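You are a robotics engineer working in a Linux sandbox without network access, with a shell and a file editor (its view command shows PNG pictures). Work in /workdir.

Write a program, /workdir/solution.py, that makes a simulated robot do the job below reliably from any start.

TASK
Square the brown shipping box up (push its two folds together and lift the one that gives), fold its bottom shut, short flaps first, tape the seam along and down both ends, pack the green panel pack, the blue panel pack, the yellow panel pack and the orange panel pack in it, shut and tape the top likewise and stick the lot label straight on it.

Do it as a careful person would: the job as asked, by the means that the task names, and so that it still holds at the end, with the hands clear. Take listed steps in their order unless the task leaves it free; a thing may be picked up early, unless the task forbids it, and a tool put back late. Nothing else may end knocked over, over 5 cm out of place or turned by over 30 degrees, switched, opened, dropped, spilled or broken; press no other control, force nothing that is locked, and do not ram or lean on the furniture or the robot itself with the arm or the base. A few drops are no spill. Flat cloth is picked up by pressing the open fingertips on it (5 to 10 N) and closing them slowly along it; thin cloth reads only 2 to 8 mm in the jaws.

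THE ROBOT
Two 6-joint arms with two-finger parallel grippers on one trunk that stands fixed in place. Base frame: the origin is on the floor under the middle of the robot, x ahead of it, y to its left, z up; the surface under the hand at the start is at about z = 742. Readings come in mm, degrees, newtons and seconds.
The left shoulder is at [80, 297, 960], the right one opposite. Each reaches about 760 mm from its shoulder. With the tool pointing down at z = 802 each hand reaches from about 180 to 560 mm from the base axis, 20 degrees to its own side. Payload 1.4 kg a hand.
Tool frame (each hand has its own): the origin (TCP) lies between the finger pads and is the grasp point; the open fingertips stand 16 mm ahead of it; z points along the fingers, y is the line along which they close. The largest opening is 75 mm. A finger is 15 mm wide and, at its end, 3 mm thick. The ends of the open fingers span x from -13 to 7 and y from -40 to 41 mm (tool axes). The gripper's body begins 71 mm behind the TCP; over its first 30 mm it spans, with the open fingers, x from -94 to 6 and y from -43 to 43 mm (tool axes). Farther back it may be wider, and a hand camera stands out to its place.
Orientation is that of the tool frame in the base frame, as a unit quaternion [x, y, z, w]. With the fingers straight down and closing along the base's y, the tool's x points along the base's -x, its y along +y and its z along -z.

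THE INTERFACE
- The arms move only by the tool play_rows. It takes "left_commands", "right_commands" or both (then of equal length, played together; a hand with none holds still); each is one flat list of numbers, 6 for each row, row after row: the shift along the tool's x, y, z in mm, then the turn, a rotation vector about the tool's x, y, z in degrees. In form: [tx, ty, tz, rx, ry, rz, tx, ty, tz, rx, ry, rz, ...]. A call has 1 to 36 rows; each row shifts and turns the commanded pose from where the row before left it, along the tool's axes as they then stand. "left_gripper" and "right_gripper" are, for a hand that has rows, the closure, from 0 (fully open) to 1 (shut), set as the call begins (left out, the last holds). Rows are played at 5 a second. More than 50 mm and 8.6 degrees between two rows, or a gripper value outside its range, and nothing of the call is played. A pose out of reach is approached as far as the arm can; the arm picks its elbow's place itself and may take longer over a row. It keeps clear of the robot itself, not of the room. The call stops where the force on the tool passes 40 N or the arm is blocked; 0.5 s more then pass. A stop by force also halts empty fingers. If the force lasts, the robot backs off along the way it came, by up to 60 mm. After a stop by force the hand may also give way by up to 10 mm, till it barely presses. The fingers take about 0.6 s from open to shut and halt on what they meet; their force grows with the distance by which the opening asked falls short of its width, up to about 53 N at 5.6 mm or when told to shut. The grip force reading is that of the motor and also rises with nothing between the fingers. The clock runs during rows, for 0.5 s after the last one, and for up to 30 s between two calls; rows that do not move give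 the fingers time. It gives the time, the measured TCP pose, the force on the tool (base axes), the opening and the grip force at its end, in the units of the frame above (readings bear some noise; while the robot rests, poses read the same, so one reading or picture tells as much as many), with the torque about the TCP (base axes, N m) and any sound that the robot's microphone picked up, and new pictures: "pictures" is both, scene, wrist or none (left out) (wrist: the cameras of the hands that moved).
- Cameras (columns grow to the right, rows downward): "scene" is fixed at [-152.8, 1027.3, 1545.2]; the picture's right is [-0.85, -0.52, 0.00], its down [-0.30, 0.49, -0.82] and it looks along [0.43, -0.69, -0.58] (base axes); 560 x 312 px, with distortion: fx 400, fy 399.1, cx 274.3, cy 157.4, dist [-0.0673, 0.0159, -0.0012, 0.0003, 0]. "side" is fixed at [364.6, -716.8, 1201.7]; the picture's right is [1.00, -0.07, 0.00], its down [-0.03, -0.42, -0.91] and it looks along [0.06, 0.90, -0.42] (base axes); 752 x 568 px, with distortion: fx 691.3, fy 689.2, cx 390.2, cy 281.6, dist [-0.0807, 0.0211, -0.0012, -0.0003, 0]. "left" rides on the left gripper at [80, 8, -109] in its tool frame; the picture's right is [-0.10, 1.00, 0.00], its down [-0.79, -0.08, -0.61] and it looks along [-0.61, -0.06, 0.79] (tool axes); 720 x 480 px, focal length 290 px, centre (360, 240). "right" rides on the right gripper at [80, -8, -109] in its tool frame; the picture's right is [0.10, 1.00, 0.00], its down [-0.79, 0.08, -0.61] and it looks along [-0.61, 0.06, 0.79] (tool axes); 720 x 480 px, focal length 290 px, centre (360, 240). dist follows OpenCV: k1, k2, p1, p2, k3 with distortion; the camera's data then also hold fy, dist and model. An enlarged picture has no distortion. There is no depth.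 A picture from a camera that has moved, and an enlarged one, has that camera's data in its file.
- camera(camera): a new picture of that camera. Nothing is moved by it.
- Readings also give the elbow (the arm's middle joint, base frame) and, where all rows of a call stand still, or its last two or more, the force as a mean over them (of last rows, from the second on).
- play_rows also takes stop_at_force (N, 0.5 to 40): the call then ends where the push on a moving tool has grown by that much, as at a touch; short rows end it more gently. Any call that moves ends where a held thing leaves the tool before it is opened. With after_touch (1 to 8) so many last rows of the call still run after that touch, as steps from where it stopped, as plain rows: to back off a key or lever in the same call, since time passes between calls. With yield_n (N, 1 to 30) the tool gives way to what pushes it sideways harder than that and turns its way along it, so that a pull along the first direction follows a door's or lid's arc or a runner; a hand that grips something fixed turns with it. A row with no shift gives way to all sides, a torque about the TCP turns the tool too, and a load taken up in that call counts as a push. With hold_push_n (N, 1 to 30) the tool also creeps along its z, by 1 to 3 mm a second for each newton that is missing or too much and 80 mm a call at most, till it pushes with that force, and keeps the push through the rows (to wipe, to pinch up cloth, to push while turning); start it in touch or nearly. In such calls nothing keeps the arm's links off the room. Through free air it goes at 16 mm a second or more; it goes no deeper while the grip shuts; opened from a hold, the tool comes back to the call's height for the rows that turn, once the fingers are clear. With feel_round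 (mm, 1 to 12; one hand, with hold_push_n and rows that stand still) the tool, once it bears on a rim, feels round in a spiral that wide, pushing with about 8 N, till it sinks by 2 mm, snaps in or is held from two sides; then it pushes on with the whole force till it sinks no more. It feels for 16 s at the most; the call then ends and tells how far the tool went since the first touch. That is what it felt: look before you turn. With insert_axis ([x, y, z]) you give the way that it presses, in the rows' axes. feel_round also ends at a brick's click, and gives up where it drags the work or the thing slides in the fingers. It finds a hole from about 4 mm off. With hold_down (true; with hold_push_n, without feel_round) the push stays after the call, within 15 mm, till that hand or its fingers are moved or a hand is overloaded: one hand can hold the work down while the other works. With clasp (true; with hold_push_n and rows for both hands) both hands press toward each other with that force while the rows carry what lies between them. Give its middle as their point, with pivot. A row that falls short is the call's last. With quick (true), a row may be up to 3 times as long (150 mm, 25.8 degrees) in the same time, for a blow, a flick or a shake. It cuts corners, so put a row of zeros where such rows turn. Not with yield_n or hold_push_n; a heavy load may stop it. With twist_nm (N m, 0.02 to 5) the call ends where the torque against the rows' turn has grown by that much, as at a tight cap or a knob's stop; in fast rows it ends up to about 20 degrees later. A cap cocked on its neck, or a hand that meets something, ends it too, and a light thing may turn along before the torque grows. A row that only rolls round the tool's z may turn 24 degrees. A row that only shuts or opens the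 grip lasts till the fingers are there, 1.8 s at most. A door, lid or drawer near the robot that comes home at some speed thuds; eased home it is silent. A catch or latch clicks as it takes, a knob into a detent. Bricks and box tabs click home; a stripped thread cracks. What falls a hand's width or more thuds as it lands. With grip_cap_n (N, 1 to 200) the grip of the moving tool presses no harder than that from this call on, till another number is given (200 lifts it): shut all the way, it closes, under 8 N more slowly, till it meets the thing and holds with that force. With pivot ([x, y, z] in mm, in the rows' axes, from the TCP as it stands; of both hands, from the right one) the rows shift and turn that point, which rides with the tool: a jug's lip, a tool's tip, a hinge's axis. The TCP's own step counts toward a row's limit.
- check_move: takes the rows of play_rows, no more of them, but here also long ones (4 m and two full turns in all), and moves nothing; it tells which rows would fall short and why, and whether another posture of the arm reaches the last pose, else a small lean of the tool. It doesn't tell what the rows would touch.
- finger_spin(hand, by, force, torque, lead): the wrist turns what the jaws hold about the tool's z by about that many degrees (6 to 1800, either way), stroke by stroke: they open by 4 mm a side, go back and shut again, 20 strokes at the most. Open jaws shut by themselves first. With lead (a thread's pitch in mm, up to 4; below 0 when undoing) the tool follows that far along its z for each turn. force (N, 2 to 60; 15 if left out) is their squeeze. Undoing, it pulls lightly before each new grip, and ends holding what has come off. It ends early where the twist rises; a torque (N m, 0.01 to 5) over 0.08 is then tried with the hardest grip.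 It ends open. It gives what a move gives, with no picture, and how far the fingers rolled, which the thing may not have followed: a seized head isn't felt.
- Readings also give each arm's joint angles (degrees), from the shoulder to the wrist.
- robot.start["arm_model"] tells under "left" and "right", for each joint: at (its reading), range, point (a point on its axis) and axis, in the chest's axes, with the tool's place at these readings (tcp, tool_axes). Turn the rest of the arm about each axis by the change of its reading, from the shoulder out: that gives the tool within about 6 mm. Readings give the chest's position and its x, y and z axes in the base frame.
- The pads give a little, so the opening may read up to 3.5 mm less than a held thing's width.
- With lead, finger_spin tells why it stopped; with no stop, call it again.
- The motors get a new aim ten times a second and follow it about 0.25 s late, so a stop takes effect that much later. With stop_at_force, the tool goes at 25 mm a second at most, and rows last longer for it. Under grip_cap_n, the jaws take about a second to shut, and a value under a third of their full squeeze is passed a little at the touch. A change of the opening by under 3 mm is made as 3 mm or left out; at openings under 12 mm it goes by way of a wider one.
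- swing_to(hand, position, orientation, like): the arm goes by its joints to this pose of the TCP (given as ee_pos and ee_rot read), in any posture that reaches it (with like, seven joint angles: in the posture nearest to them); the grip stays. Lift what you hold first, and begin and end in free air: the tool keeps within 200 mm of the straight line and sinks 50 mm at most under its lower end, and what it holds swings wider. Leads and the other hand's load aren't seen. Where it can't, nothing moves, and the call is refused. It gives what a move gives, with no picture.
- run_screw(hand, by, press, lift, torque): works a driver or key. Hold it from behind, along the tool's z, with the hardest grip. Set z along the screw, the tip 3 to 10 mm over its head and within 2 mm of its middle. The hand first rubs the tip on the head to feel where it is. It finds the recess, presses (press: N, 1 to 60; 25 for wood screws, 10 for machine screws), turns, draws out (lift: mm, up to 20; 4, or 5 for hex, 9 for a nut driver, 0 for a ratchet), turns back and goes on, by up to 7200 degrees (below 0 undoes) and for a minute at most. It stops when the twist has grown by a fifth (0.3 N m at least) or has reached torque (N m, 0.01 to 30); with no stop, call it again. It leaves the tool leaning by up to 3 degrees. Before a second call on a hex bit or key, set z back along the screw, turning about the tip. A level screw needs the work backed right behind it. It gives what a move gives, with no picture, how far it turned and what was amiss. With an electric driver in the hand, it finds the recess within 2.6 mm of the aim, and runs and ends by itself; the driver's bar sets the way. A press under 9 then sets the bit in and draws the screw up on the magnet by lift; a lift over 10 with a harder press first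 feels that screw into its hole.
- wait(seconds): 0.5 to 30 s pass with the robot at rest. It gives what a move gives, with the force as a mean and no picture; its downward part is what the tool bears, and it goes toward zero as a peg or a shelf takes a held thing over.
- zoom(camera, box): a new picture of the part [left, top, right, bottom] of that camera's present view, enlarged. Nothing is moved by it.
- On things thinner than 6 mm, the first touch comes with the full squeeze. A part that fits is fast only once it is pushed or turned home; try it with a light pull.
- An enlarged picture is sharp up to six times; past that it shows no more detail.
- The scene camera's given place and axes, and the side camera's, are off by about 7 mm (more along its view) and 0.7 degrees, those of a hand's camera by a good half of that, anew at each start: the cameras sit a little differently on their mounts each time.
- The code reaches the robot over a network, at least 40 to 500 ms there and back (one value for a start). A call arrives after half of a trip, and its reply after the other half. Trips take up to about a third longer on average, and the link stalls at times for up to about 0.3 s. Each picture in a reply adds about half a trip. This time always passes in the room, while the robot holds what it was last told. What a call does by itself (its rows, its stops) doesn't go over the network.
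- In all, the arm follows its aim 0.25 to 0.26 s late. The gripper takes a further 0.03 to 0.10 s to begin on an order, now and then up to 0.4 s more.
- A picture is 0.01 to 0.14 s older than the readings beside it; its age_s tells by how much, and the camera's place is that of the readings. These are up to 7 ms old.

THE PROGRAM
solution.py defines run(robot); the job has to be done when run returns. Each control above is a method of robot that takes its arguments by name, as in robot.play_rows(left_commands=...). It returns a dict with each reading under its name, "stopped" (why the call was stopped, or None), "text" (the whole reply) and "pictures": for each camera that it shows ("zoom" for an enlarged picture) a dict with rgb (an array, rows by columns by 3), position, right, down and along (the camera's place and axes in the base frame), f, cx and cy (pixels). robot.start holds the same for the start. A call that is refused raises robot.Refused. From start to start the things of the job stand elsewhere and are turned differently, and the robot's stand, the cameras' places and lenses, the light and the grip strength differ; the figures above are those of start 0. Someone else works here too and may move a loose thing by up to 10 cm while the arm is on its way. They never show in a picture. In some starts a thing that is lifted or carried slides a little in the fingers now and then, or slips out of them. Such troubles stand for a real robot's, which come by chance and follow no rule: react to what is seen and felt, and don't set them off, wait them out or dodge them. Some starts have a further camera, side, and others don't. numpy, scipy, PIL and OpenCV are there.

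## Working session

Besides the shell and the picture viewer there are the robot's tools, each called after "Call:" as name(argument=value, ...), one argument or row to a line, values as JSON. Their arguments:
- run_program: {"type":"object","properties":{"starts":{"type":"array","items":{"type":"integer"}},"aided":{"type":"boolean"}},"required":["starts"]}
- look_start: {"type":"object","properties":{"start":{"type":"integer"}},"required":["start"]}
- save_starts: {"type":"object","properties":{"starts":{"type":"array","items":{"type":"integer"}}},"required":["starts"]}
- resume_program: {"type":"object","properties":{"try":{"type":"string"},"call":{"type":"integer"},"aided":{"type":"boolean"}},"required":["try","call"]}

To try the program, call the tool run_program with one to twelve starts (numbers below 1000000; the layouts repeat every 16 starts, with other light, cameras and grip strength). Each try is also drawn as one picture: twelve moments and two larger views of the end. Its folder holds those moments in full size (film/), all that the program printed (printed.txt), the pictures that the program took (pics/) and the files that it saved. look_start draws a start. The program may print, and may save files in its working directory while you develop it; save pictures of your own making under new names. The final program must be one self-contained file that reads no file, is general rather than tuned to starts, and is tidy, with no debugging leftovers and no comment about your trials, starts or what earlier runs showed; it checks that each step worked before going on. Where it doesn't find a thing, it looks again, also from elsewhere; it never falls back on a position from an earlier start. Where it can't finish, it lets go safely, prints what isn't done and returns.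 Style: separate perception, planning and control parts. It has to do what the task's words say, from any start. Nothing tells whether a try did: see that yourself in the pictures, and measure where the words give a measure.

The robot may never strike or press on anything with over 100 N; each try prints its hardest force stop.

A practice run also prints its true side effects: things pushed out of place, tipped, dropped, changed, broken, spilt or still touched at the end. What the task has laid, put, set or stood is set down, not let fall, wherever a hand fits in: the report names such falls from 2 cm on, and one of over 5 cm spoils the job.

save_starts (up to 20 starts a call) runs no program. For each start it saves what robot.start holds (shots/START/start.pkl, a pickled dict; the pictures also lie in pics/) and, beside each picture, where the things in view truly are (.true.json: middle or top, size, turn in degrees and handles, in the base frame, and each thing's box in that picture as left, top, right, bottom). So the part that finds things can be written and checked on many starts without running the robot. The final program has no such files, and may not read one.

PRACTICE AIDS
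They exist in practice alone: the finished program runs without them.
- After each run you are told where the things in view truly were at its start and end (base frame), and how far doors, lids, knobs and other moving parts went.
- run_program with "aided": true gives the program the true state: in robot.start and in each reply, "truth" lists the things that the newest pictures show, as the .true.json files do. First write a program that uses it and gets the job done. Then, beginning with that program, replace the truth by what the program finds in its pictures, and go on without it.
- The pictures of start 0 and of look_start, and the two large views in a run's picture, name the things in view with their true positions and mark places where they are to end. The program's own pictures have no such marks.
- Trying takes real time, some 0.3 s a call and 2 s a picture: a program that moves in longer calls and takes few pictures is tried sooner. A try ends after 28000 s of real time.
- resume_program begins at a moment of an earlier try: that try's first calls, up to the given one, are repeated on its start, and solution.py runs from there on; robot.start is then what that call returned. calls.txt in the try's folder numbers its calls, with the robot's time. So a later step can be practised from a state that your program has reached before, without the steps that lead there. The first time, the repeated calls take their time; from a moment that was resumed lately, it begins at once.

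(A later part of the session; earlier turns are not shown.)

```bash
cd /workdir
cat tools/lib.py tools/sub.py; cat tools/dry.py; python3 tools/tr.py 62 32 | cut -c1-170; python3 tools/tr.py 62 31 @1 | cut -c1-170
```

```text
# offline helpers: exec the src modules, load logs, build Views
import glob,pickle,sys,os,json,time
for _f in sorted(glob.glob('/workdir/src/*.py')): exec(compile(open(_f).read(),_f,'exec'))
np.set_printoptions(precision=1, suppress=True, linewidth=200)
from PIL import Image
def load(run,start='*'):
    return pickle.load(open(glob.glob(f'/workdir/runs/{int(run):03d}_start{start}')[0]+'/log.pkl','rb'))
def arms_of(errors):
    arms={h:Arm(h) for h in HANDS}
    for h in HANDS: arms[h].errors=np.array(errors[h],float)
    return arms
def views_of(log,arms=None):
    """{call: View} for hand pictures and their zooms"""
    arms=arms or arms_of(log[-1]['errors']); out={}; last=None
    for k,e in enumerate(log):
        if 'left_joint angles' in e: last=e
        elif last is None: last=e['read']
        for c,p in (e.get('pictures') or {}).items():
            h=c if c in HANDS else None
            if c=='zoom':
                h=[h for h in HANDS if np.linalg.norm(np.array(p['position'])-last[h+'_ee_pos'])<150]; h=h[0] if h else None
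            if h: out[(e.get('n',k),c)]=View(p,arms[h],np.array(last[h+'_joint angles'])[[0,1,3,4,5,6]],last[h+'_width'])
    for a in arms.values():
        g=[v.rgb[400:450,200:500].mean((0,1)) for (n,c),v in out.items() if v.arm is a and c!='zoom']
        if g: a.grey=np.mean(g,0)
    return out
def ortho(view,frame,xr,yr,res=.5):
    xs=np.arange(*xr,res); ys=np.arange(yr[1],yr[0],-res); X,Y=np.meshgrid(xs,ys)
    px,d=view.project(frame@np.stack([X,Y,0*X],-1)); px[d<5]=-10
    return cv2.remap(view.rgb,px.astype(np.float32),None,cv2.INTER_LINEAR)
def grid(img,xr,yr,res=.5,step=20):
    img=img.copy()
    for x in range(int(np.ceil(xr[0]/step))*step,int(xr[1]),step):
        c=int((x-xr[0])/res); img[::3,c]=(0,255,255); cv2.putText(img,str(x),(c+1,10),0,.33,(255,255,0))
    for y in range(int(np.ceil(yr[0]/step))*step,int(yr[1]),step):
        r=int((yr[1]-y)/res)-1; img[r,::3]=(0,255,255); cv2.putText(img,str(y),(0,r-1),0,.33,(255,255,0))
    return img
def sheet(imgs,cols,out='/workdir/view/m.png',w=None):
    if w: imgs=[cv2.resize(i,(w,int(i.shape[0]*w/i.shape[1])),interpolation=cv2.INTER_AREA) for i in imgs]
    imgs=[np.dstack([i]*3) if i.ndim==2 else i for i in imgs]
    H=max(i.shape[0] for i in imgs); W=max(i.shape[1] for i in imgs); rows=-(-len(imgs)//cols)
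    M=np.zeros((H*rows,W*cols,3),np.uint8)
    for k,i in enumerate(imgs): M[H*(k//cols):H*(k//cols)+i.shape[0],W*(k%cols):W*(k%cols)+i.shape[1]]=i
    Image.fromarray(M).save(out)
def triangulate(pairs):
    A=np.zeros((3,3)); b=np.zeros(3)
    for v,px in pairs:
        d=v.rays(px); P=np.eye(3)-np.outer(d,d); A+=P; b+=P@v.pose.p
    p=np.linalg.solve(A,b); return p,[round(float(np.linalg.norm(v.project(p)[0]-px)),1) for v,px in pairs]
def draw(view,shape,s,img=None,col=(255,0,255)):
    img=view.rgb.copy() if img is None else img
    for parts in shape.layers(*s.joints).values():
        for p in parts:
            px,d=view.project(s.pose@p)
            if d.min()>10: cv2.polylines(img,[cv2.convexHull(np.round(px*8).astype(np.int32))],True,col,1,cv2.LINE_AA,3)
    return img
MC=dict(table=(0,70,40),grey=(110,110,110),green=(0,255,0),card=(200,160,110),red=(255,0,0),orange=(255,128,0),yellow=(255,255,0),blue=(0,80,255),white=(255,255,255))
def classes(v):
    im=np.zeros_like(v.rgb)
    for k,c in MC.items(): im[v.masks[k]>0]=c
    im[v.clear==0]//=3; return im
import io,zlib
class Spy: pass
def thaw(b,reading=None):
    class U(pickle.Unpickler):
        def persistent_load(s,n): return reading if n=='<reading>' else None if n[0]=='<' else globals()[n]
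    return U(io.BytesIO(zlib.decompress(b))).load()
def entry(log,n): return [e for e in log if e['n']==n][0] if n>=0 else log[n]
def job_at(log,n): e=entry(log,n); return thaw(e['job'],e)
def pics(log,lo=0,hi=9999,arms=None):
    """new-style log -> list of Views (with .n, .truth)"""
    arms=arms or job_at(log,-1).rig.arms; out=[]
    for e in log:
        for v in e['views'] if lo<=e['n']<=hi else ():
            out.append(View(dict(v['picture'],rgb=cv2.imdecode(v['picture']['rgb'],1)),arms[v['hand']],v['q'],v['opening'],v['torques'],v['screens'].astype(float))); out[-1].n=e['n']; out[-1].truth=e['truth']
    return out
def tagged(v,img=None):
    img=(v.rgb if img is None else img).copy(); cv2.putText(img,'%d %s'%(v.n,v.arm.hand[0]),(5,470),0,1,(255,255,0),2); return img
def sub(p,a,b):
    import glob
    p=glob.glob('/workdir/src/%s*'%p)[0] if '/' not in p else p; s=open(p).read(); assert s.count(a)==1,(p,s.count(a),a); open(p,'w').write(s.replace(a,b))
def swap(p,start,end,new):
    """replace from `start` up to (not including) `end`"""
    import glob
    p=glob.glob('/workdir/src/%s*'%p)[0] if '/' not in p else p; s=open(p).read(); assert s.count(start)==1,(p,s.count(start),start); a=s.index(start); b=s.index(end,a+1) if end else len(s); open(p,'w').write(s[:a]+new+s[b:])
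#!/usr/bin/env python3
# dry.py layout... : run solution.py against a kinematic mock (no physics, perception replaced by belief)
import sys,pickle,os,time,numpy as np
from scipy.spatial.transform import Rotation
LAY=pickle.load(open('/workdir/tools/layouts.pkl','rb'))
def dry(k):
    F=os.environ.get('OUT','/workdir/solution.py')
    N={}; exec(compile(open(F).read(),F,'exec'),N); T=LAY[k]['truth']; Pose=N['Pose']; fp=N['flat_pose']
    class Mock:
        class Refused(Exception): pass
        def __init__(s):
            s.start=pickle.load(open(f'/workdir/shots/{116+(k-116)%16}/start.pkl','rb')); R=N.get('RESUME')
            s.pics=s.start['pictures']; s.r=dict(R['read'] if R else s.start); s.t=s.r['time']; s.held={}
            s.arms={h:N['Arm'](h) for h in N['HANDS']}
            s.p=N['thaw'](R['job']).rig.aim if R else {h:Pose(s.r[h+'_ee_pos'],Rotation.from_quat(s.r[h+'_ee_rot']).as_matrix()) for h in N['HANDS']}
        def out(s):
            for h,p in s.p.items():
                g=N['SPY'].job.rig; q=s.arms[h].inverse(p)[0]; f=(g.last[h] or N['Step'](None)).forces(g.loads[h])
                if f:
                    q0=q
                    for _ in range(3): q=q0+N['JOINT_GIVE']*g.arms[h].torques(q,f)
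                    p=s.arms[h].forward(q)
                s.r.update({h+'_ee_pos':list(p.p),h+'_ee_rot':list(Rotation.from_matrix(p.R).as_quat()),h+'_joint angles':list(np.insert(q,2,0))})
            s.r.update(time=round(s.t,1),stopped=None,text='',pictures=dict(s.pics,zoom=s.pics['left'])); s.r.pop('truth',None); return dict(s.r)
        def play_rows(s,**a):
            for h in s.p:
                rows=np.array(a.get(h+'_commands',[])).reshape(-1,6); worst=9
                if len(rows): n=len(rows)
                elif h+'_gripper' in a: print('gripper without rows')
                for r in rows:
                    assert np.linalg.norm(r[:3])<=50 and np.linalg.norm(r[3:])<=8.6,('row too long',r)
                    s.p[h]=s.p[h]@Pose(r[:3],N['from_rotvec'](r[3:]))
                    q,sp=s.arms[h].inverse(s.p[h]); m=min((q-N['JOINT_RANGE'][:,0]).min(),(N['JOINT_RANGE'][:,1]-q).min(),sp/2)
                    if m<worst: worst,wq=m,q
                if worst<-1: N['print']('UNREACH',h,round(worst,1),wq,sys._getframe(4).f_code.co_name,sys._getframe(5).f_code.co_name)
                if h+'_gripper' in a:
                    w=75*(1-a[h+'_gripper'])
                    if w==0 and 'grip_cap_n' in a: s.held[h]=45 if a['grip_cap_n']<100 else 22
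                    elif w>s.held.get(h,0): s.held[h]=0
                    s.r[h+'_width']=max(w,s.held.get(h,0))
            s.t+=.2*n+.9; r=s.out(); g=N['SPY'].job.rig; g.reading=r
            gap=N['apart'](g.spheres('left'),g.spheres('right'))
            if gap<0: N['print']('ARMS TOUCH',round(gap),sys._getframe(4).f_code.co_name,sys._getframe(5).f_code.co_name)
            return r
        def swing_to(s,hand,position,orientation,like=None):
            s.p[hand]=Pose(position,Rotation.from_quat(orientation).as_matrix()); return s.out()
        def __getattr__(s,n): return lambda **k: s.out()
    def true_pose(name):
        if name=='box': return fp(T['box']['centre'],T['box']['yaw'])
        if name=='tape gun': t=T.get('red tape gun') or LAY[0]['truth']['red tape gun']; return fp(t['handles'][0],t['yaw'])
        if name=='lot label': t=T['label feeder']; return fp(t['centre'],t['yaw'])@Pose((0,-38,0))
        t=T[name+' panel pack']; return fp(t['centre'],t['yaw'])
    def card(points):
        t=T.get('boxing leaflet',dict(centre=[720,60],yaw=-90,size=[420,193])); R=N['turn'](N['EZ'],t['yaw']+90); foot=np.array([*t['centre'][:2],740])-R[:,0]*t['size'][1]/2
        return N['Block'](Pose(foot,R@N['turn'](N['EY'],31)),(60,470,330),(28,0,165))
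    N['calibrate_arms']=lambda arms,views:(np.zeros((0,3)),True); N['find_card']=card; N['height_error']=lambda *a:0
    N['find_table']=lambda v:LAY[k].get('table',np.float32([[250,-700],[900,-700],[900,700],[250,700]]))
    N['recognise']=lambda t,v,*a:(t,N['Sighting'](t.pose or true_pose(t.name),t.shape.joints,1,500,.5))
    N['fit_shape']=lambda sh,v,g,*a,**k:N['Sighting'](g,sh.joints,1,500,.5)
    if os.path.exists('/workdir/tools/dry_patch.py'): exec(open('/workdir/tools/dry_patch.py').read(),N)
    d=f'/tmp/dry/000_start{k}'; os.makedirs(d,exist_ok=True); os.chdir(d); t=time.process_time(); print('== layout',k); m=Mock(); N['run'](m); print('   cpu',round(time.process_time()-t))
for k in sys.argv[1:]: dry(int(k))
0 0s __init__    box(430,105,744)y-94 t0 w2 B0/-0/0/0 T0/?/?/?
2 5s survey>calibrate>travel R   box(430,105,744)y-94 t0 w2 B0/-0/0/0 T0/-0/?/?
9 17s main>survey>calibrate LR   box(430,105,744)y-94 t0 w2 B0/-0/0/0 T0/-0/0/?
13 25s main>survey>calibrate LR   box(430,105,744)y-94 t0 w2 B0/-0/0/0 T0/-0/0/0
38 76s survey>look_around>look R   
       see box [432.4 109.  738.8] -95.1 [2.] share 0.92 doubt 0.25
       see tape gun [ 359.3 -355.1  768.2] 6.0 [] share 0.97 doubt 0.35
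       see lot label [398.9 429.9 814.4] -83.7 [] share 0.94 doubt 0.63
       see green [300.9 424.1 778.5] 136.8 [] share 0.84 doubt 0.72
       see blue [338.8 304.6 776.1] 27.8 [] share 0.97 doubt 0.52
       see yellow [ 321.7 -214.4  779.4] 163.2 [] share 0.96 doubt 0.55
       see orange [ 495.3 -199.   777. ] 10.9 [] share 0.79 doubt 0.9
       see box [432.5 109.  741.1] -95.1 [2.] share 0.91 doubt 0.25
       see tape gun [ 359.4 -355.2  770.7] 6.0 [] share 0.97 doubt 0.34
       see lot label [399.5 430.3 816.2] -83.7 [] share 0.94 doubt 0.62
       see green [301.3 424.5 780.1] 136.7 [] share 0.92 doubt 0.71
       see blue [339.  304.5 778.1] 27.5 [] share 0.96 doubt 0.5
       see yellow [ 321.8 -214.5  781.6] 163.1 [] share 0.96 doubt 0.55
       see orange [ 495.7 -198.9  778.9] 10.8 [] share 0.81 doubt 0.92
       need work on the box 8.62
39 76s main  cpu6  
       need grip the orange pack 9.96
42 86s move_pack>take_pack>take    
       see orange [ 494.2 -199.9  779.6] 10.0 [] share 1.0 doubt 1.2
47 96s move_pack>take_pack>take R   
       need put the orange aside 20.0
50 102s move_pack>set_down>check_load    
       load [-4.2 -0.3 -2.3] [-0.  -0.4  0.1]
57 110s make_room>move_pack>set_down    
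       see orange [ 497.2 -439.8  779.4] -17.6 [] share 1.0 doubt 1.13
       STEP 1 x
60 121s main LR   
       overshoot left -3.63
       overshoot right -2.65
       PRINT {'left': (30, 12, 15), 'right': (30, 12, 15)} [np.float64(3.6), np.float64(2.7)]
64 126s main LR   box(429,101,744)y-94 t0 w2 B0/-0/0/0 T0/-0/0/0
       overshoot left 0.12
       overshoot right -9.8
65 127s main LR   box(428,92,744)y-94 t0 w2 B0/-0/0/0 T0/-0/0/0
       overshoot left 8.53
       overshoot right -9.9
66 128s main LR   box(427,89,744)y-94 t0 w2 B0/-0/0/0 T0/-0/0/0
       overshoot left 12.31
       overshoot right -9.87
67 129s main LR   
       overshoot left 12.74
       overshoot right -9.75
68 131s main LR   
       overshoot left 12.44
       overshoot right -9.64
69 132s main LR   
       overshoot left 12.59
       overshoot right -9.38
70 134s main LR   box(428,91,744)y-93 t0 w2 B0/-0/0/0 T0/-0/0/0
       overshoot left 10.45
       overshoot right -7.01
       overshoot left 10.45
       overshoot right -7.01
       PRINT z0 1:2/0(-0.2) 3:2/0 5:2/0 7:2/0 10:2/0 13:2/0 17:2/0 ov 10 -7
71 138s main LR   box(431,96,744)y-94 t0 w2 B0/-0/0/0 T0/-0/0/0
75 142s main LR   box(431,93,744)y-94 t0 w2 B0/-0/0/0 T0/-0/0/0
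       overshoot left 0.15
       overshoot right 1.46
76 143s main LR   box(431,92,744)y-93 t0 w2 B0/-0/0/0 T0/-0/0/0
       overshoot left 0.03
       overshoot right 1.03
77 145s main LR   
       overshoot left -0.0
       overshoot right 1.68
78 146s main LR   box(431,93,744)y-93 t0 w2 B0/-0/0/0 T0/-0/0/0
       overshoot left 0.04
       overshoot right 1.61
79 148s main LR   box(430,92,744)y-93 t0 w2 B0/-0/0/0 T0/-0/0/0
       overshoot left 0.09
       overshoot right 1.87
80 149s main LR   box(430,92,745)y-93 t0 w2 B0/-0/0/0 T0/-0/0/0
       overshoot left 0.1
       overshoot right 2.01
81 151s main LR   
       overshoot left 0.35
       overshoot right 2.22
       overshoot left 0.35
       overshoot right 2.22
       PRINT z2 1:2/0(4.0) 3:2/0 5:2/0 7:2/0 10:2/0 13:2/0 17:2/0 ov 0 2
82 154s main LR   box(431,92,744)y-93 t0 w2 B0/-0/0/0 T0/-0/0/0
86 159s main LR   box(431,91,744)y-93 t0 w2 B0/-0/0/0 T0/-0/0/0
       overshoot left -1.65
       overshoot right 3.13
87 160s main LR   box(430,91,744)y-93 t0 w2 B0/-0/0/0 T0/-0/0/0
       overshoot left -2.03
       overshoot right 3.48
88 161s main LR   
       overshoot left -2.24
       overshoot right 3.89
89 163s main LR   
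       overshoot left -1.83
       overshoot right 3.8
90 164s main LR   box(430,90,744)y-93 t0 w2 B0/-0/0/0 T0/-0/0/0
       overshoot left -1.63
       overshoot right 3.59
91 166s main LR   box(430,89,744)y-93 t0 w2 B0/-0/0/0 T0/-0/0/0
       overshoot left -0.74
       overshoot right 2.78
92 168s main LR   box(430,88,744)y-93 t0 w2 B0/-0/0/0 T0/-0/0/0
       overshoot left -0.04
       overshoot right 2.18
       overshoot left -0.04
       overshoot right 2.18
       PRINT z4 1:2/0(5.3) 3:2/0 5:2/0 7:2/0 10:2/0 13:2/0 17:2/0 ov -0 2
93 171s main LR   box(431,88,744)y-93 t0 w2 B0/-0/0/0 T0/-0/0/0
97 175s main LR   box(430,85,744)y-93 t0 w2 B0/-0/0/0 T0/-0/0/0
       overshoot left 0.29
       overshoot right 1.76
98 177s main LR   
       overshoot left -0.08
       overshoot right 1.4
99 178s main LR   
       overshoot left -0.2
       overshoot right 1.74
100 179s main LR   
       overshoot left -0.3
       overshoot right 1.99
101 181s main LR   
       overshoot left -0.02
       overshoot right 2.29
102 182s main LR   box(431,84,744)y-92 t0 w3 B0/-0/0/0 T0/-0/0/0
       overshoot left -0.02
       overshoot right 2.38
103 184s main LR   box(433,84,744)y-91 t0 w4 B0/-0/0/0 T0/-0/0/0
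       overshoot left 0.45
       overshoot right 2.68
       overshoot left 0.45
       overshoot right 2.68
       PRINT z6 1:2/0(8.6) 3:2/0 5:2/0 7:2/0 10:2/0 13:3/0 17:4/0 ov 0 3
104 188s main LR   box(431,84,744)y-92 t0 w2 B0/-0/0/0 T0/-0/0/0
108 192s main LR   box(431,82,744)y-92 t0 w2 B0/-0/0/0 T0/-0/0/0
       overshoot left -0.78
       overshoot right 2.66
109 193s main LR   
       overshoot left -1.31
       overshoot right 2.9
110 195s main LR   box(431,82,744)y-91 t0 w2 B0/-0/0/0 T0/-0/0/0
       overshoot left -1.28
       overshoot right 3.11
111 196s main LR   
       overshoot left -1.39
       overshoot right 3.39
112 197s main LR   box(431,81,744)y-91 t0 w2 B0/-0/0/0 T0/-0/0/0
       overshoot left -0.95
       overshoot right 3.24
113 199s main LR   
       overshoot left -0.69
       overshoot right 3.21
114 201s main LR   box(431,80,744)y-91 t0 w2 B0/-0/0/0 T0/-0/0/0
       overshoot left 0.08
       overshoot right 2.53
       overshoot left 0.08
       overshoot right 2.53
       PRINT z8 1:2/0(9.2) 3:2/0 5:2/0 7:2/0 10:2/0 13:2/0 17:2/0 ov 0 3
115 204s main LR   box(432,80,744)y-91 t0 w2 B0/-0/0/0 T0/-0/0/0
119 209s main LR   box(431,77,744)y-91 t0 w2 B0/-0/0/0 T0/-0/0/0
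       overshoot left -0.22
       overshoot right 1.43
120 210s main LR   
       overshoot left -0.11
       overshoot right 1.95
121 211s main LR   
       overshoot left -0.14
       overshoot right 2.21
122 212s main LR   
       overshoot left -0.23
       overshoot right 2.42
123 214s main LR   
       overshoot left -0.36
       overshoot right 2.65
124 216s main LR   box(432,77,744)y-91 t0 w2 B0/-0/0/0 T0/-0/0/0
       overshoot left -0.31
       overshoot right 2.82
125 217s main LR   box(431,76,744)y-90 t0 w3 B0/-0/0/0 T0/-0/0/0
       overshoot left -0.04
       overshoot right 2.67
       overshoot left -0.04
       overshoot right 2.67
       PRINT z10 1:2/0(9.1) 3:2/0 5:2/0 7:2/0 10:2/0 13:2/0 17:3/0 ov -0 3
126 221s main LR   box(432,76,744)y-91 t0 w2 B0/-0/0/0 T0/-0/0/0
129 227s main LR   
       overshoot left -3.38
       overshoot right -11.58
       PRINT {'left': (20, 12, 15), 'right': (45, 12, 15)} [np.float64(3.4), np.float64(11.6)]
133 233s main LR   box(432,73,744)y-91 t0 w2 B0/-0/0/0 T0/-0/0/0
       overshoot left -0.19
       overshoot right 1.54
134 234s main LR   
       overshoot left -0.16
       overshoot right 2.13
135 235s main LR   
       overshoot left -0.03
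       overshoot right 2.42
136 237s main LR   
       overshoot left 0.03
       overshoot right 2.81
137 238s main LR   
       overshoot left -0.37
       overshoot right 3.13
138 240s main LR   box(420,14,751)y-92 t3 w2 B0/0/0/0 T0/0/0/0
       overshoot left 57.32
       overshoot right 41.39
       overshoot left 57.32
       overshoot right 41.39
       PRINT z0 1:2/0(1.1) 3:2/0 5:2/0 7:2/0 10:2/0 13:2/3 ov 57 41
139 243s main LR   box(421,13,744)y-93 t0 w2 B0/0/0/0 T0/0/0/0
141 247s main LR   box(421,12,744)y-93 t0 w2 B0/0/0/0 T0/0/0/0
       overshoot left -1.41
       overshoot right 8.12
142 248s main LR   box(427,2,744)y-95 t0 w2 B0/0/0/0 T0/0/0/0
       overshoot left 6.03
       overshoot right 11.92
       overshoot left 6.03
       overshoot right 11.92
       PRINT z2 1:2/0(14.9) 3:2/0 ov 6 12
145 253s main LR   box(428,1,744)y-95 t0 w2 B0/0/0/0 T0/0/0/0
       overshoot left -1.26
       overshoot right 5.02
146 254s main LR   box(427,-3,744)y-95 t0 w2 B0/0/0/0 T0/0/0/0
       overshoot left 1.62
       overshoot right 10.1
147 256s main LR   box(425,-5,744)y-94 t0 w2 B0/0/0/0 T0/-0/0/0
       overshoot left 4.41
       overshoot right 16.22
       overshoot left 4.41
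       overshoot right 16.22
       PRINT z4 1:2/0(12.3) 3:2/0 5:2/0 ov 4 16
150 260s main LR   box(425,-6,744)y-94 t0 w2 B0/0/0/0 T0/-0/0/0
       overshoot left -1.55
       overshoot right 2.65
151 261s main LR   
       overshoot left -1.88
       overshoot right 9.72
152 263s main LR   box(423,-11,744)y-94 t0 w2 B0/0/0/0 T0/0/0/0
       overshoot left 3.01
       overshoot right 17.91
       overshoot left 3.01
       overshoot right 17.91
       PRINT z6 1:2/0(12.8) 3:2/0 5:2/0 ov 3 18
157 270s main LR   
       overshoot left -2.16
       overshoot right -2.55
158 271s main LR   box(423,-11,744)y-93 t0 w2 B0/0/0/0 T0/-0/0/0
       overshoot left -2.17
       overshoot right 7.22
159 272s main LR   box(421,-17,744)y-93 t0 w2 B0/0/0/0 T0/-0/0/0
       overshoot left 3.14
       overshoot right 16.82
       overshoot left 3.14
       overshoot right 16.82
       PRINT z8 1:2/0(7.1) 3:2/0 5:2/0 ov 3 17
163 281s main LR   
       overshoot left -3.77
       overshoot right -4.87
       PRINT {'left': (45, 12, 0), 'right': (30, 12, 15)} [np.float64(3.8), np.float64(4.9)]
165 283s main>settle R   box(420,-15,744)y-92 t0 w2 B0/0/0/0 T0/-0/0/0
167 286s main LR   
       overshoot left -2.44
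       overshoot right -3.82
168 287s main LR   box(412,-18,744)y-90 t0 w2 B0/0/0/0 T0/-0/0/0
       overshoot left -1.43
       overshoot right 3.63
169 288s main LR   
       overshoot left -1.61
       overshoot right 3.92
170 290s main LR   
       overshoot left -1.02
       overshoot right 4.06
171 291s main LR   
       overshoot left -1.21
       overshoot right 4.19
172 293s main LR   
       overshoot left -1.34
       overshoot right 4.24
173 295s main LR   box(413,-18,744)y-90 t0 w2 B0/0/0/0 T0/-0/0/0
       overshoot left -0.96
       overshoot right 4.29
       overshoot left -0.96
       overshoot right 4.29
       PRINT z0 1:2/0(0.5) 3:2/0 5:2/0 7:2/0 10:2/0 13:2/0 17:2/0 ov -1 4
178 304s main LR   
       overshoot left -1.62
       overshoot right -3.3
179 305s main LR   box(412,-18,744)y-90 t0 w2 B0/0/0/0 T0/-0/0/0
       overshoot left -2.01
       overshoot right 5.06
180 306s main LR   
       overshoot left -2.02
       overshoot right 5.17
181 308s main LR   
       overshoot left -1.75
       overshoot right 5.58
182 309s main LR   
       overshoot left -1.77
       overshoot right 5.63
183 311s main LR   box(412,-19,744)y-90 t0 w2 B0/0/0/0 T0/-0/0/0
       overshoot left -1.72
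       overshoot right 6.02
184 312s main LR   
       overshoot left -1.7
       overshoot right 6.07
       overshoot left -1.7
       overshoot right 6.07
       PRINT z3 1:2/0(3.6) 3:2/0 5:2/0 7:2/0 10:2/0 13:2/0 17:2/0 ov -2 6
189 320s main LR   box(411,-19,744)y-90 t0 w2 B0/0/0/0 T0/-0/0/0
       overshoot left -1.57
       overshoot right 2.45
190 322s main LR   
       overshoot left -2.33
       overshoot right 4.73
191 323s main LR   
       overshoot left -2.03
       overshoot right 5.3
192 324s main LR   
       overshoot left -2.07
       overshoot right 5.55
193 326s main LR   
       overshoot left -1.93
       overshoot right 5.26
194 327s main LR   
       overshoot left -1.94
       overshoot right 5.49
195 329s main LR   
       overshoot left -1.92
       overshoot right 5.82
       overshoot left -1.92
       overshoot right 5.82
       PRINT z5 1:2/0(6.3) 3:2/0 5:2/0 7:2/0 10:2/0 13:2/0 17:2/0 ov -2 6
200 337s main LR   box(410,-20,744)y-90 t0 w2 B0/0/0/0 T0/-0/0/0
       overshoot left -1.26
       overshoot right 4.06
201 338s main LR   
       overshoot left -1.47
       overshoot right 4.15
202 339s main LR   
       overshoot left -1.5
       overshoot right 4.29
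203 341s main LR   
       overshoot left -1.47
       overshoot right 4.31
204 342s main LR   box(411,-20,744)y-90 t0 w2 B0/0/0/0 T0/-0/0/0
       overshoot left -1.48
       overshoot right 4.98
205 344s main LR   box(410,-20,744)y-90 t0 w3 B0/0/0/0 T0/-0/0/0
       overshoot left -1.01
       overshoot right 4.86
206 346s main LR   box(411,-20,744)y-90 t0 w3 B0/0/0/0 T0/-0/0/0
       overshoot left -0.9
       overshoot right 4.79
       overshoot left -0.9
       overshoot right 4.79
       PRINT z7 1:2/0(6.9) 3:2/0 5:2/0 7:2/0 10:2/0 13:3/0 17:3/0 ov -1 5
207 349s main LR   box(411,-20,744)y-90 t0 w2 B0/0/0/0 T0/-0/0/0
55 117s main  cpu4  box(482,4,744)y-103 t0 w2 B0/-0/0/0 T?/-0/0/0
       STEP 1 x
56 125s main>go>travel L   box(482,4,744)y-103 t0 w2 B0/-0/0/0 T0/-0/0/0
58 131s main LR   
       overshoot left -1.7
       overshoot right -1.14
       PRINT {'left': (30, 12, 15), 'right': (30, 12, 15)} [np.float64(1.7), np.float64(1.1)]
62 136s main LR   
       overshoot left -0.72
       overshoot right 0.55
63 137s main LR   
       overshoot left 1.35
       overshoot right 2.42
64 139s main LR   
       overshoot left 2.03
       overshoot right 2.39
65 140s main LR   box(482,4,744)y-103 t0 w2 B0/-0/-0/0 T0/-0/0/0
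       overshoot left 2.17
       overshoot right 2.34
66 142s main LR   
       overshoot left 2.97
       overshoot right 2.49
67 144s main LR   
       overshoot left 3.35
       overshoot right 2.31
68 146s main LR   box(482,4,744)y-103 t0 w2 B0/-0/0/0 T0/-0/-0/0
       overshoot left 4.0
       overshoot right 2.2
       overshoot left 4.0
       overshoot right 2.2
       PRINT z0 1:2/0(1.0) 3:2/0 5:2/0 7:2/0 10:2/0 13:2/0 17:2/0 ov 4 2
71 153s main LR   box(482,4,744)y-103 t0 w2 B0/-0/0/0 T0/-0/0/0
       overshoot left 1.01
       overshoot right 1.41
72 155s main LR   
       overshoot left 1.87
       overshoot right 1.63
73 156s main LR   
       overshoot left 2.53
       overshoot right 1.99
74 158s main LR   box(482,4,744)y-103 t0 w2 B0/-0/0/0 T0/-0/-0/0
       overshoot left 2.85
       overshoot right 1.98
75 160s main LR   
       overshoot left 2.75
       overshoot right 2.08
76 162s main LR   
       overshoot left 3.31
       overshoot right 2.18
77 164s main LR   
       overshoot left 4.08
       overshoot right 1.86
       overshoot left 4.08
       overshoot right 1.86
       PRINT z2 1:2/0(2.5) 3:2/0 5:2/0 7:2/0 10:2/0 13:2/0 17:2/0 ov 4 2
82 173s main LR   
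       overshoot left 0.4
       overshoot right 1.68
83 174s main LR   
       overshoot left 1.2
       overshoot right 1.92
84 176s main LR   
       overshoot left 1.75
       overshoot right 2.41
85 177s main LR   
       overshoot left 1.9
       overshoot right 2.38
86 179s main LR   
       overshoot left 2.45
       overshoot right 2.43
87 181s main LR   
       overshoot left 3.0
       overshoot right 2.45
88 183s main LR   box(482,4,744)y-103 t0 w3 B0/-0/0/0 T0/-0/-0/0
       overshoot left 3.92
       overshoot right 2.83
       overshoot left 3.92
       overshoot right 2.83
       PRINT z4 1:2/0(6.8) 3:2/0 5:2/0 7:2/0 10:2/0 13:2/0 17:3/0 ov 4 3
89 187s main LR   box(482,4,744)y-103 t0 w2 B0/-0/0/0 T0/-0/-0/0
93 192s main LR   box(482,4,744)y-103 t0 w2 B0/-0/0/0 T0/-0/0/0
       overshoot left 0.02
       overshoot right 1.71
94 194s main LR   
       overshoot left 0.59
       overshoot right 2.57
95 196s main LR   
       overshoot left 1.31
       overshoot right 2.78
96 197s main LR   
       overshoot left 1.25
       overshoot right 2.7
97 199s main LR   
       overshoot left 1.83
       overshoot right 3.23
98 201s main LR   
       overshoot left 2.44
       overshoot right 3.12
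99 203s main LR   box(482,4,744)y-103 t0 w3 B0/-0/0/0 T0/-0/0/0
       overshoot left 3.38
       overshoot right 2.96
       overshoot left 3.38
       overshoot right 2.96
       PRINT z6 1:2/0(6.9) 3:2/0 5:2/0 7:2/0 10:2/0 13:2/0 17:3/0 ov 3 3
100 207s main LR   box(482,4,744)y-103 t0 w2 B0/-0/0/0 T0/-0/0/0
104 212s main LR   
       overshoot left -0.14
       overshoot right 2.3
105 214s main LR   
       overshoot left 0.99
       overshoot right 3.87
106 215s main LR   
       overshoot left 21.84
       overshoot right 19.11
       overshoot left 21.84
       overshoot right 19.11
       PRINT z8 1:2/0(10.0) 3:2/0 5:2/0 ov 22 19
111 222s main LR   box(482,4,744)y-103 t0 w2 B0/-0/0/0 T0/-0/-0/0
       overshoot left -1.66
       overshoot right 1.49
112 224s main LR   
       overshoot left 11.27
       overshoot right 10.66
       overshoot left 11.27
       overshoot right 10.66
       PRINT z10 1:2/0(12.2) 3:2/0 ov 11 11
116 231s main LR   box(482,4,744)y-103 t0 w2 B0/0/0/0 T0/0/-0/0
       overshoot left -1.38
       overshoot right -8.61
       PRINT {'left': (20, 12, 15), 'right': (45, 12, 15)} [np.float64(1.4), np.float64(8.6)]
119 235s main LR   
       overshoot left 0.69
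       overshoot right 2.61
120 237s main LR   
       overshoot left 11.95
       overshoot right 8.93
       overshoot left 11.95
       overshoot right 8.93
       PRINT z0 1:2/0(2.1) 3:2/0 ov 12 9
125 244s main LR   
       overshoot left 1.64
       overshoot right 2.23
126 246s main LR   
       overshoot left 13.94
       overshoot right 8.93
       overshoot left 13.94
       overshoot right 8.93
       PRINT z2 1:2/0(4.9) 3:2/0 ov 14 9
131 253s main LR   
       overshoot left -2.93
       overshoot right 2.03
132 255s main LR   
       overshoot left 13.33
       overshoot right 8.43
       overshoot left 13.33
       overshoot right 8.43
       PRINT z4 1:2/0(6.0) 3:2/0 ov 13 8
136 261s main LR   
       overshoot left 0.37
       overshoot right 2.88
137 262s main LR   
       overshoot left 15.07
       overshoot right 8.26
       overshoot left 15.07
       overshoot right 8.26
       PRINT z6 1:2/0(7.4) 3:2/0 ov 15 8
142 269s main LR   
       overshoot left 0.91
       overshoot right 2.67
143 271s main LR   
       overshoot left 13.61
       overshoot right 8.72
       overshoot left 13.61
       overshoot right 8.72
       PRINT z8 1:2/0(10.6) 3:2/0 ov 14 9
147 281s main LR   
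       overshoot left -2.02
       overshoot right -8.57
       PRINT {'left': (45, 12, 0), 'right': (30, 12, 15)} [np.float64(2.0), np.float64(8.6)]
150 285s main LR   
       overshoot left -2.46
       overshoot right 1.92
151 287s main LR   
       overshoot left 9.62
       overshoot right 9.81
       overshoot left 9.62
       overshoot right 9.81
       PRINT z0 1:2/0(1.6) 3:2/0 ov 10 10
156 293s main LR   
       overshoot left -1.43
       overshoot right 1.85
157 295s main LR   
       overshoot left 9.47
       overshoot right 10.66
       overshoot left 9.47
       overshoot right 10.66
       PRINT z3 1:2/0(6.7) 3:2/0 ov 9 11
162 302s main LR   
       overshoot left 0.09
       overshoot right 2.67
163 303s main LR   
       overshoot left 9.29
       overshoot right 10.27
       overshoot left 9.29
       overshoot right 10.27
       PRINT z5 1:2/0(7.6) 3:2/0 ov 9 10
168 310s main LR   
       overshoot left -4.68
       overshoot right 2.76
169 311s main LR   
       overshoot left 9.28
       overshoot right 10.18
       overshoot left 9.28
       overshoot right 10.18
       PRINT z7 1:2/0(9.4) 3:2/0 ov 9 10
```

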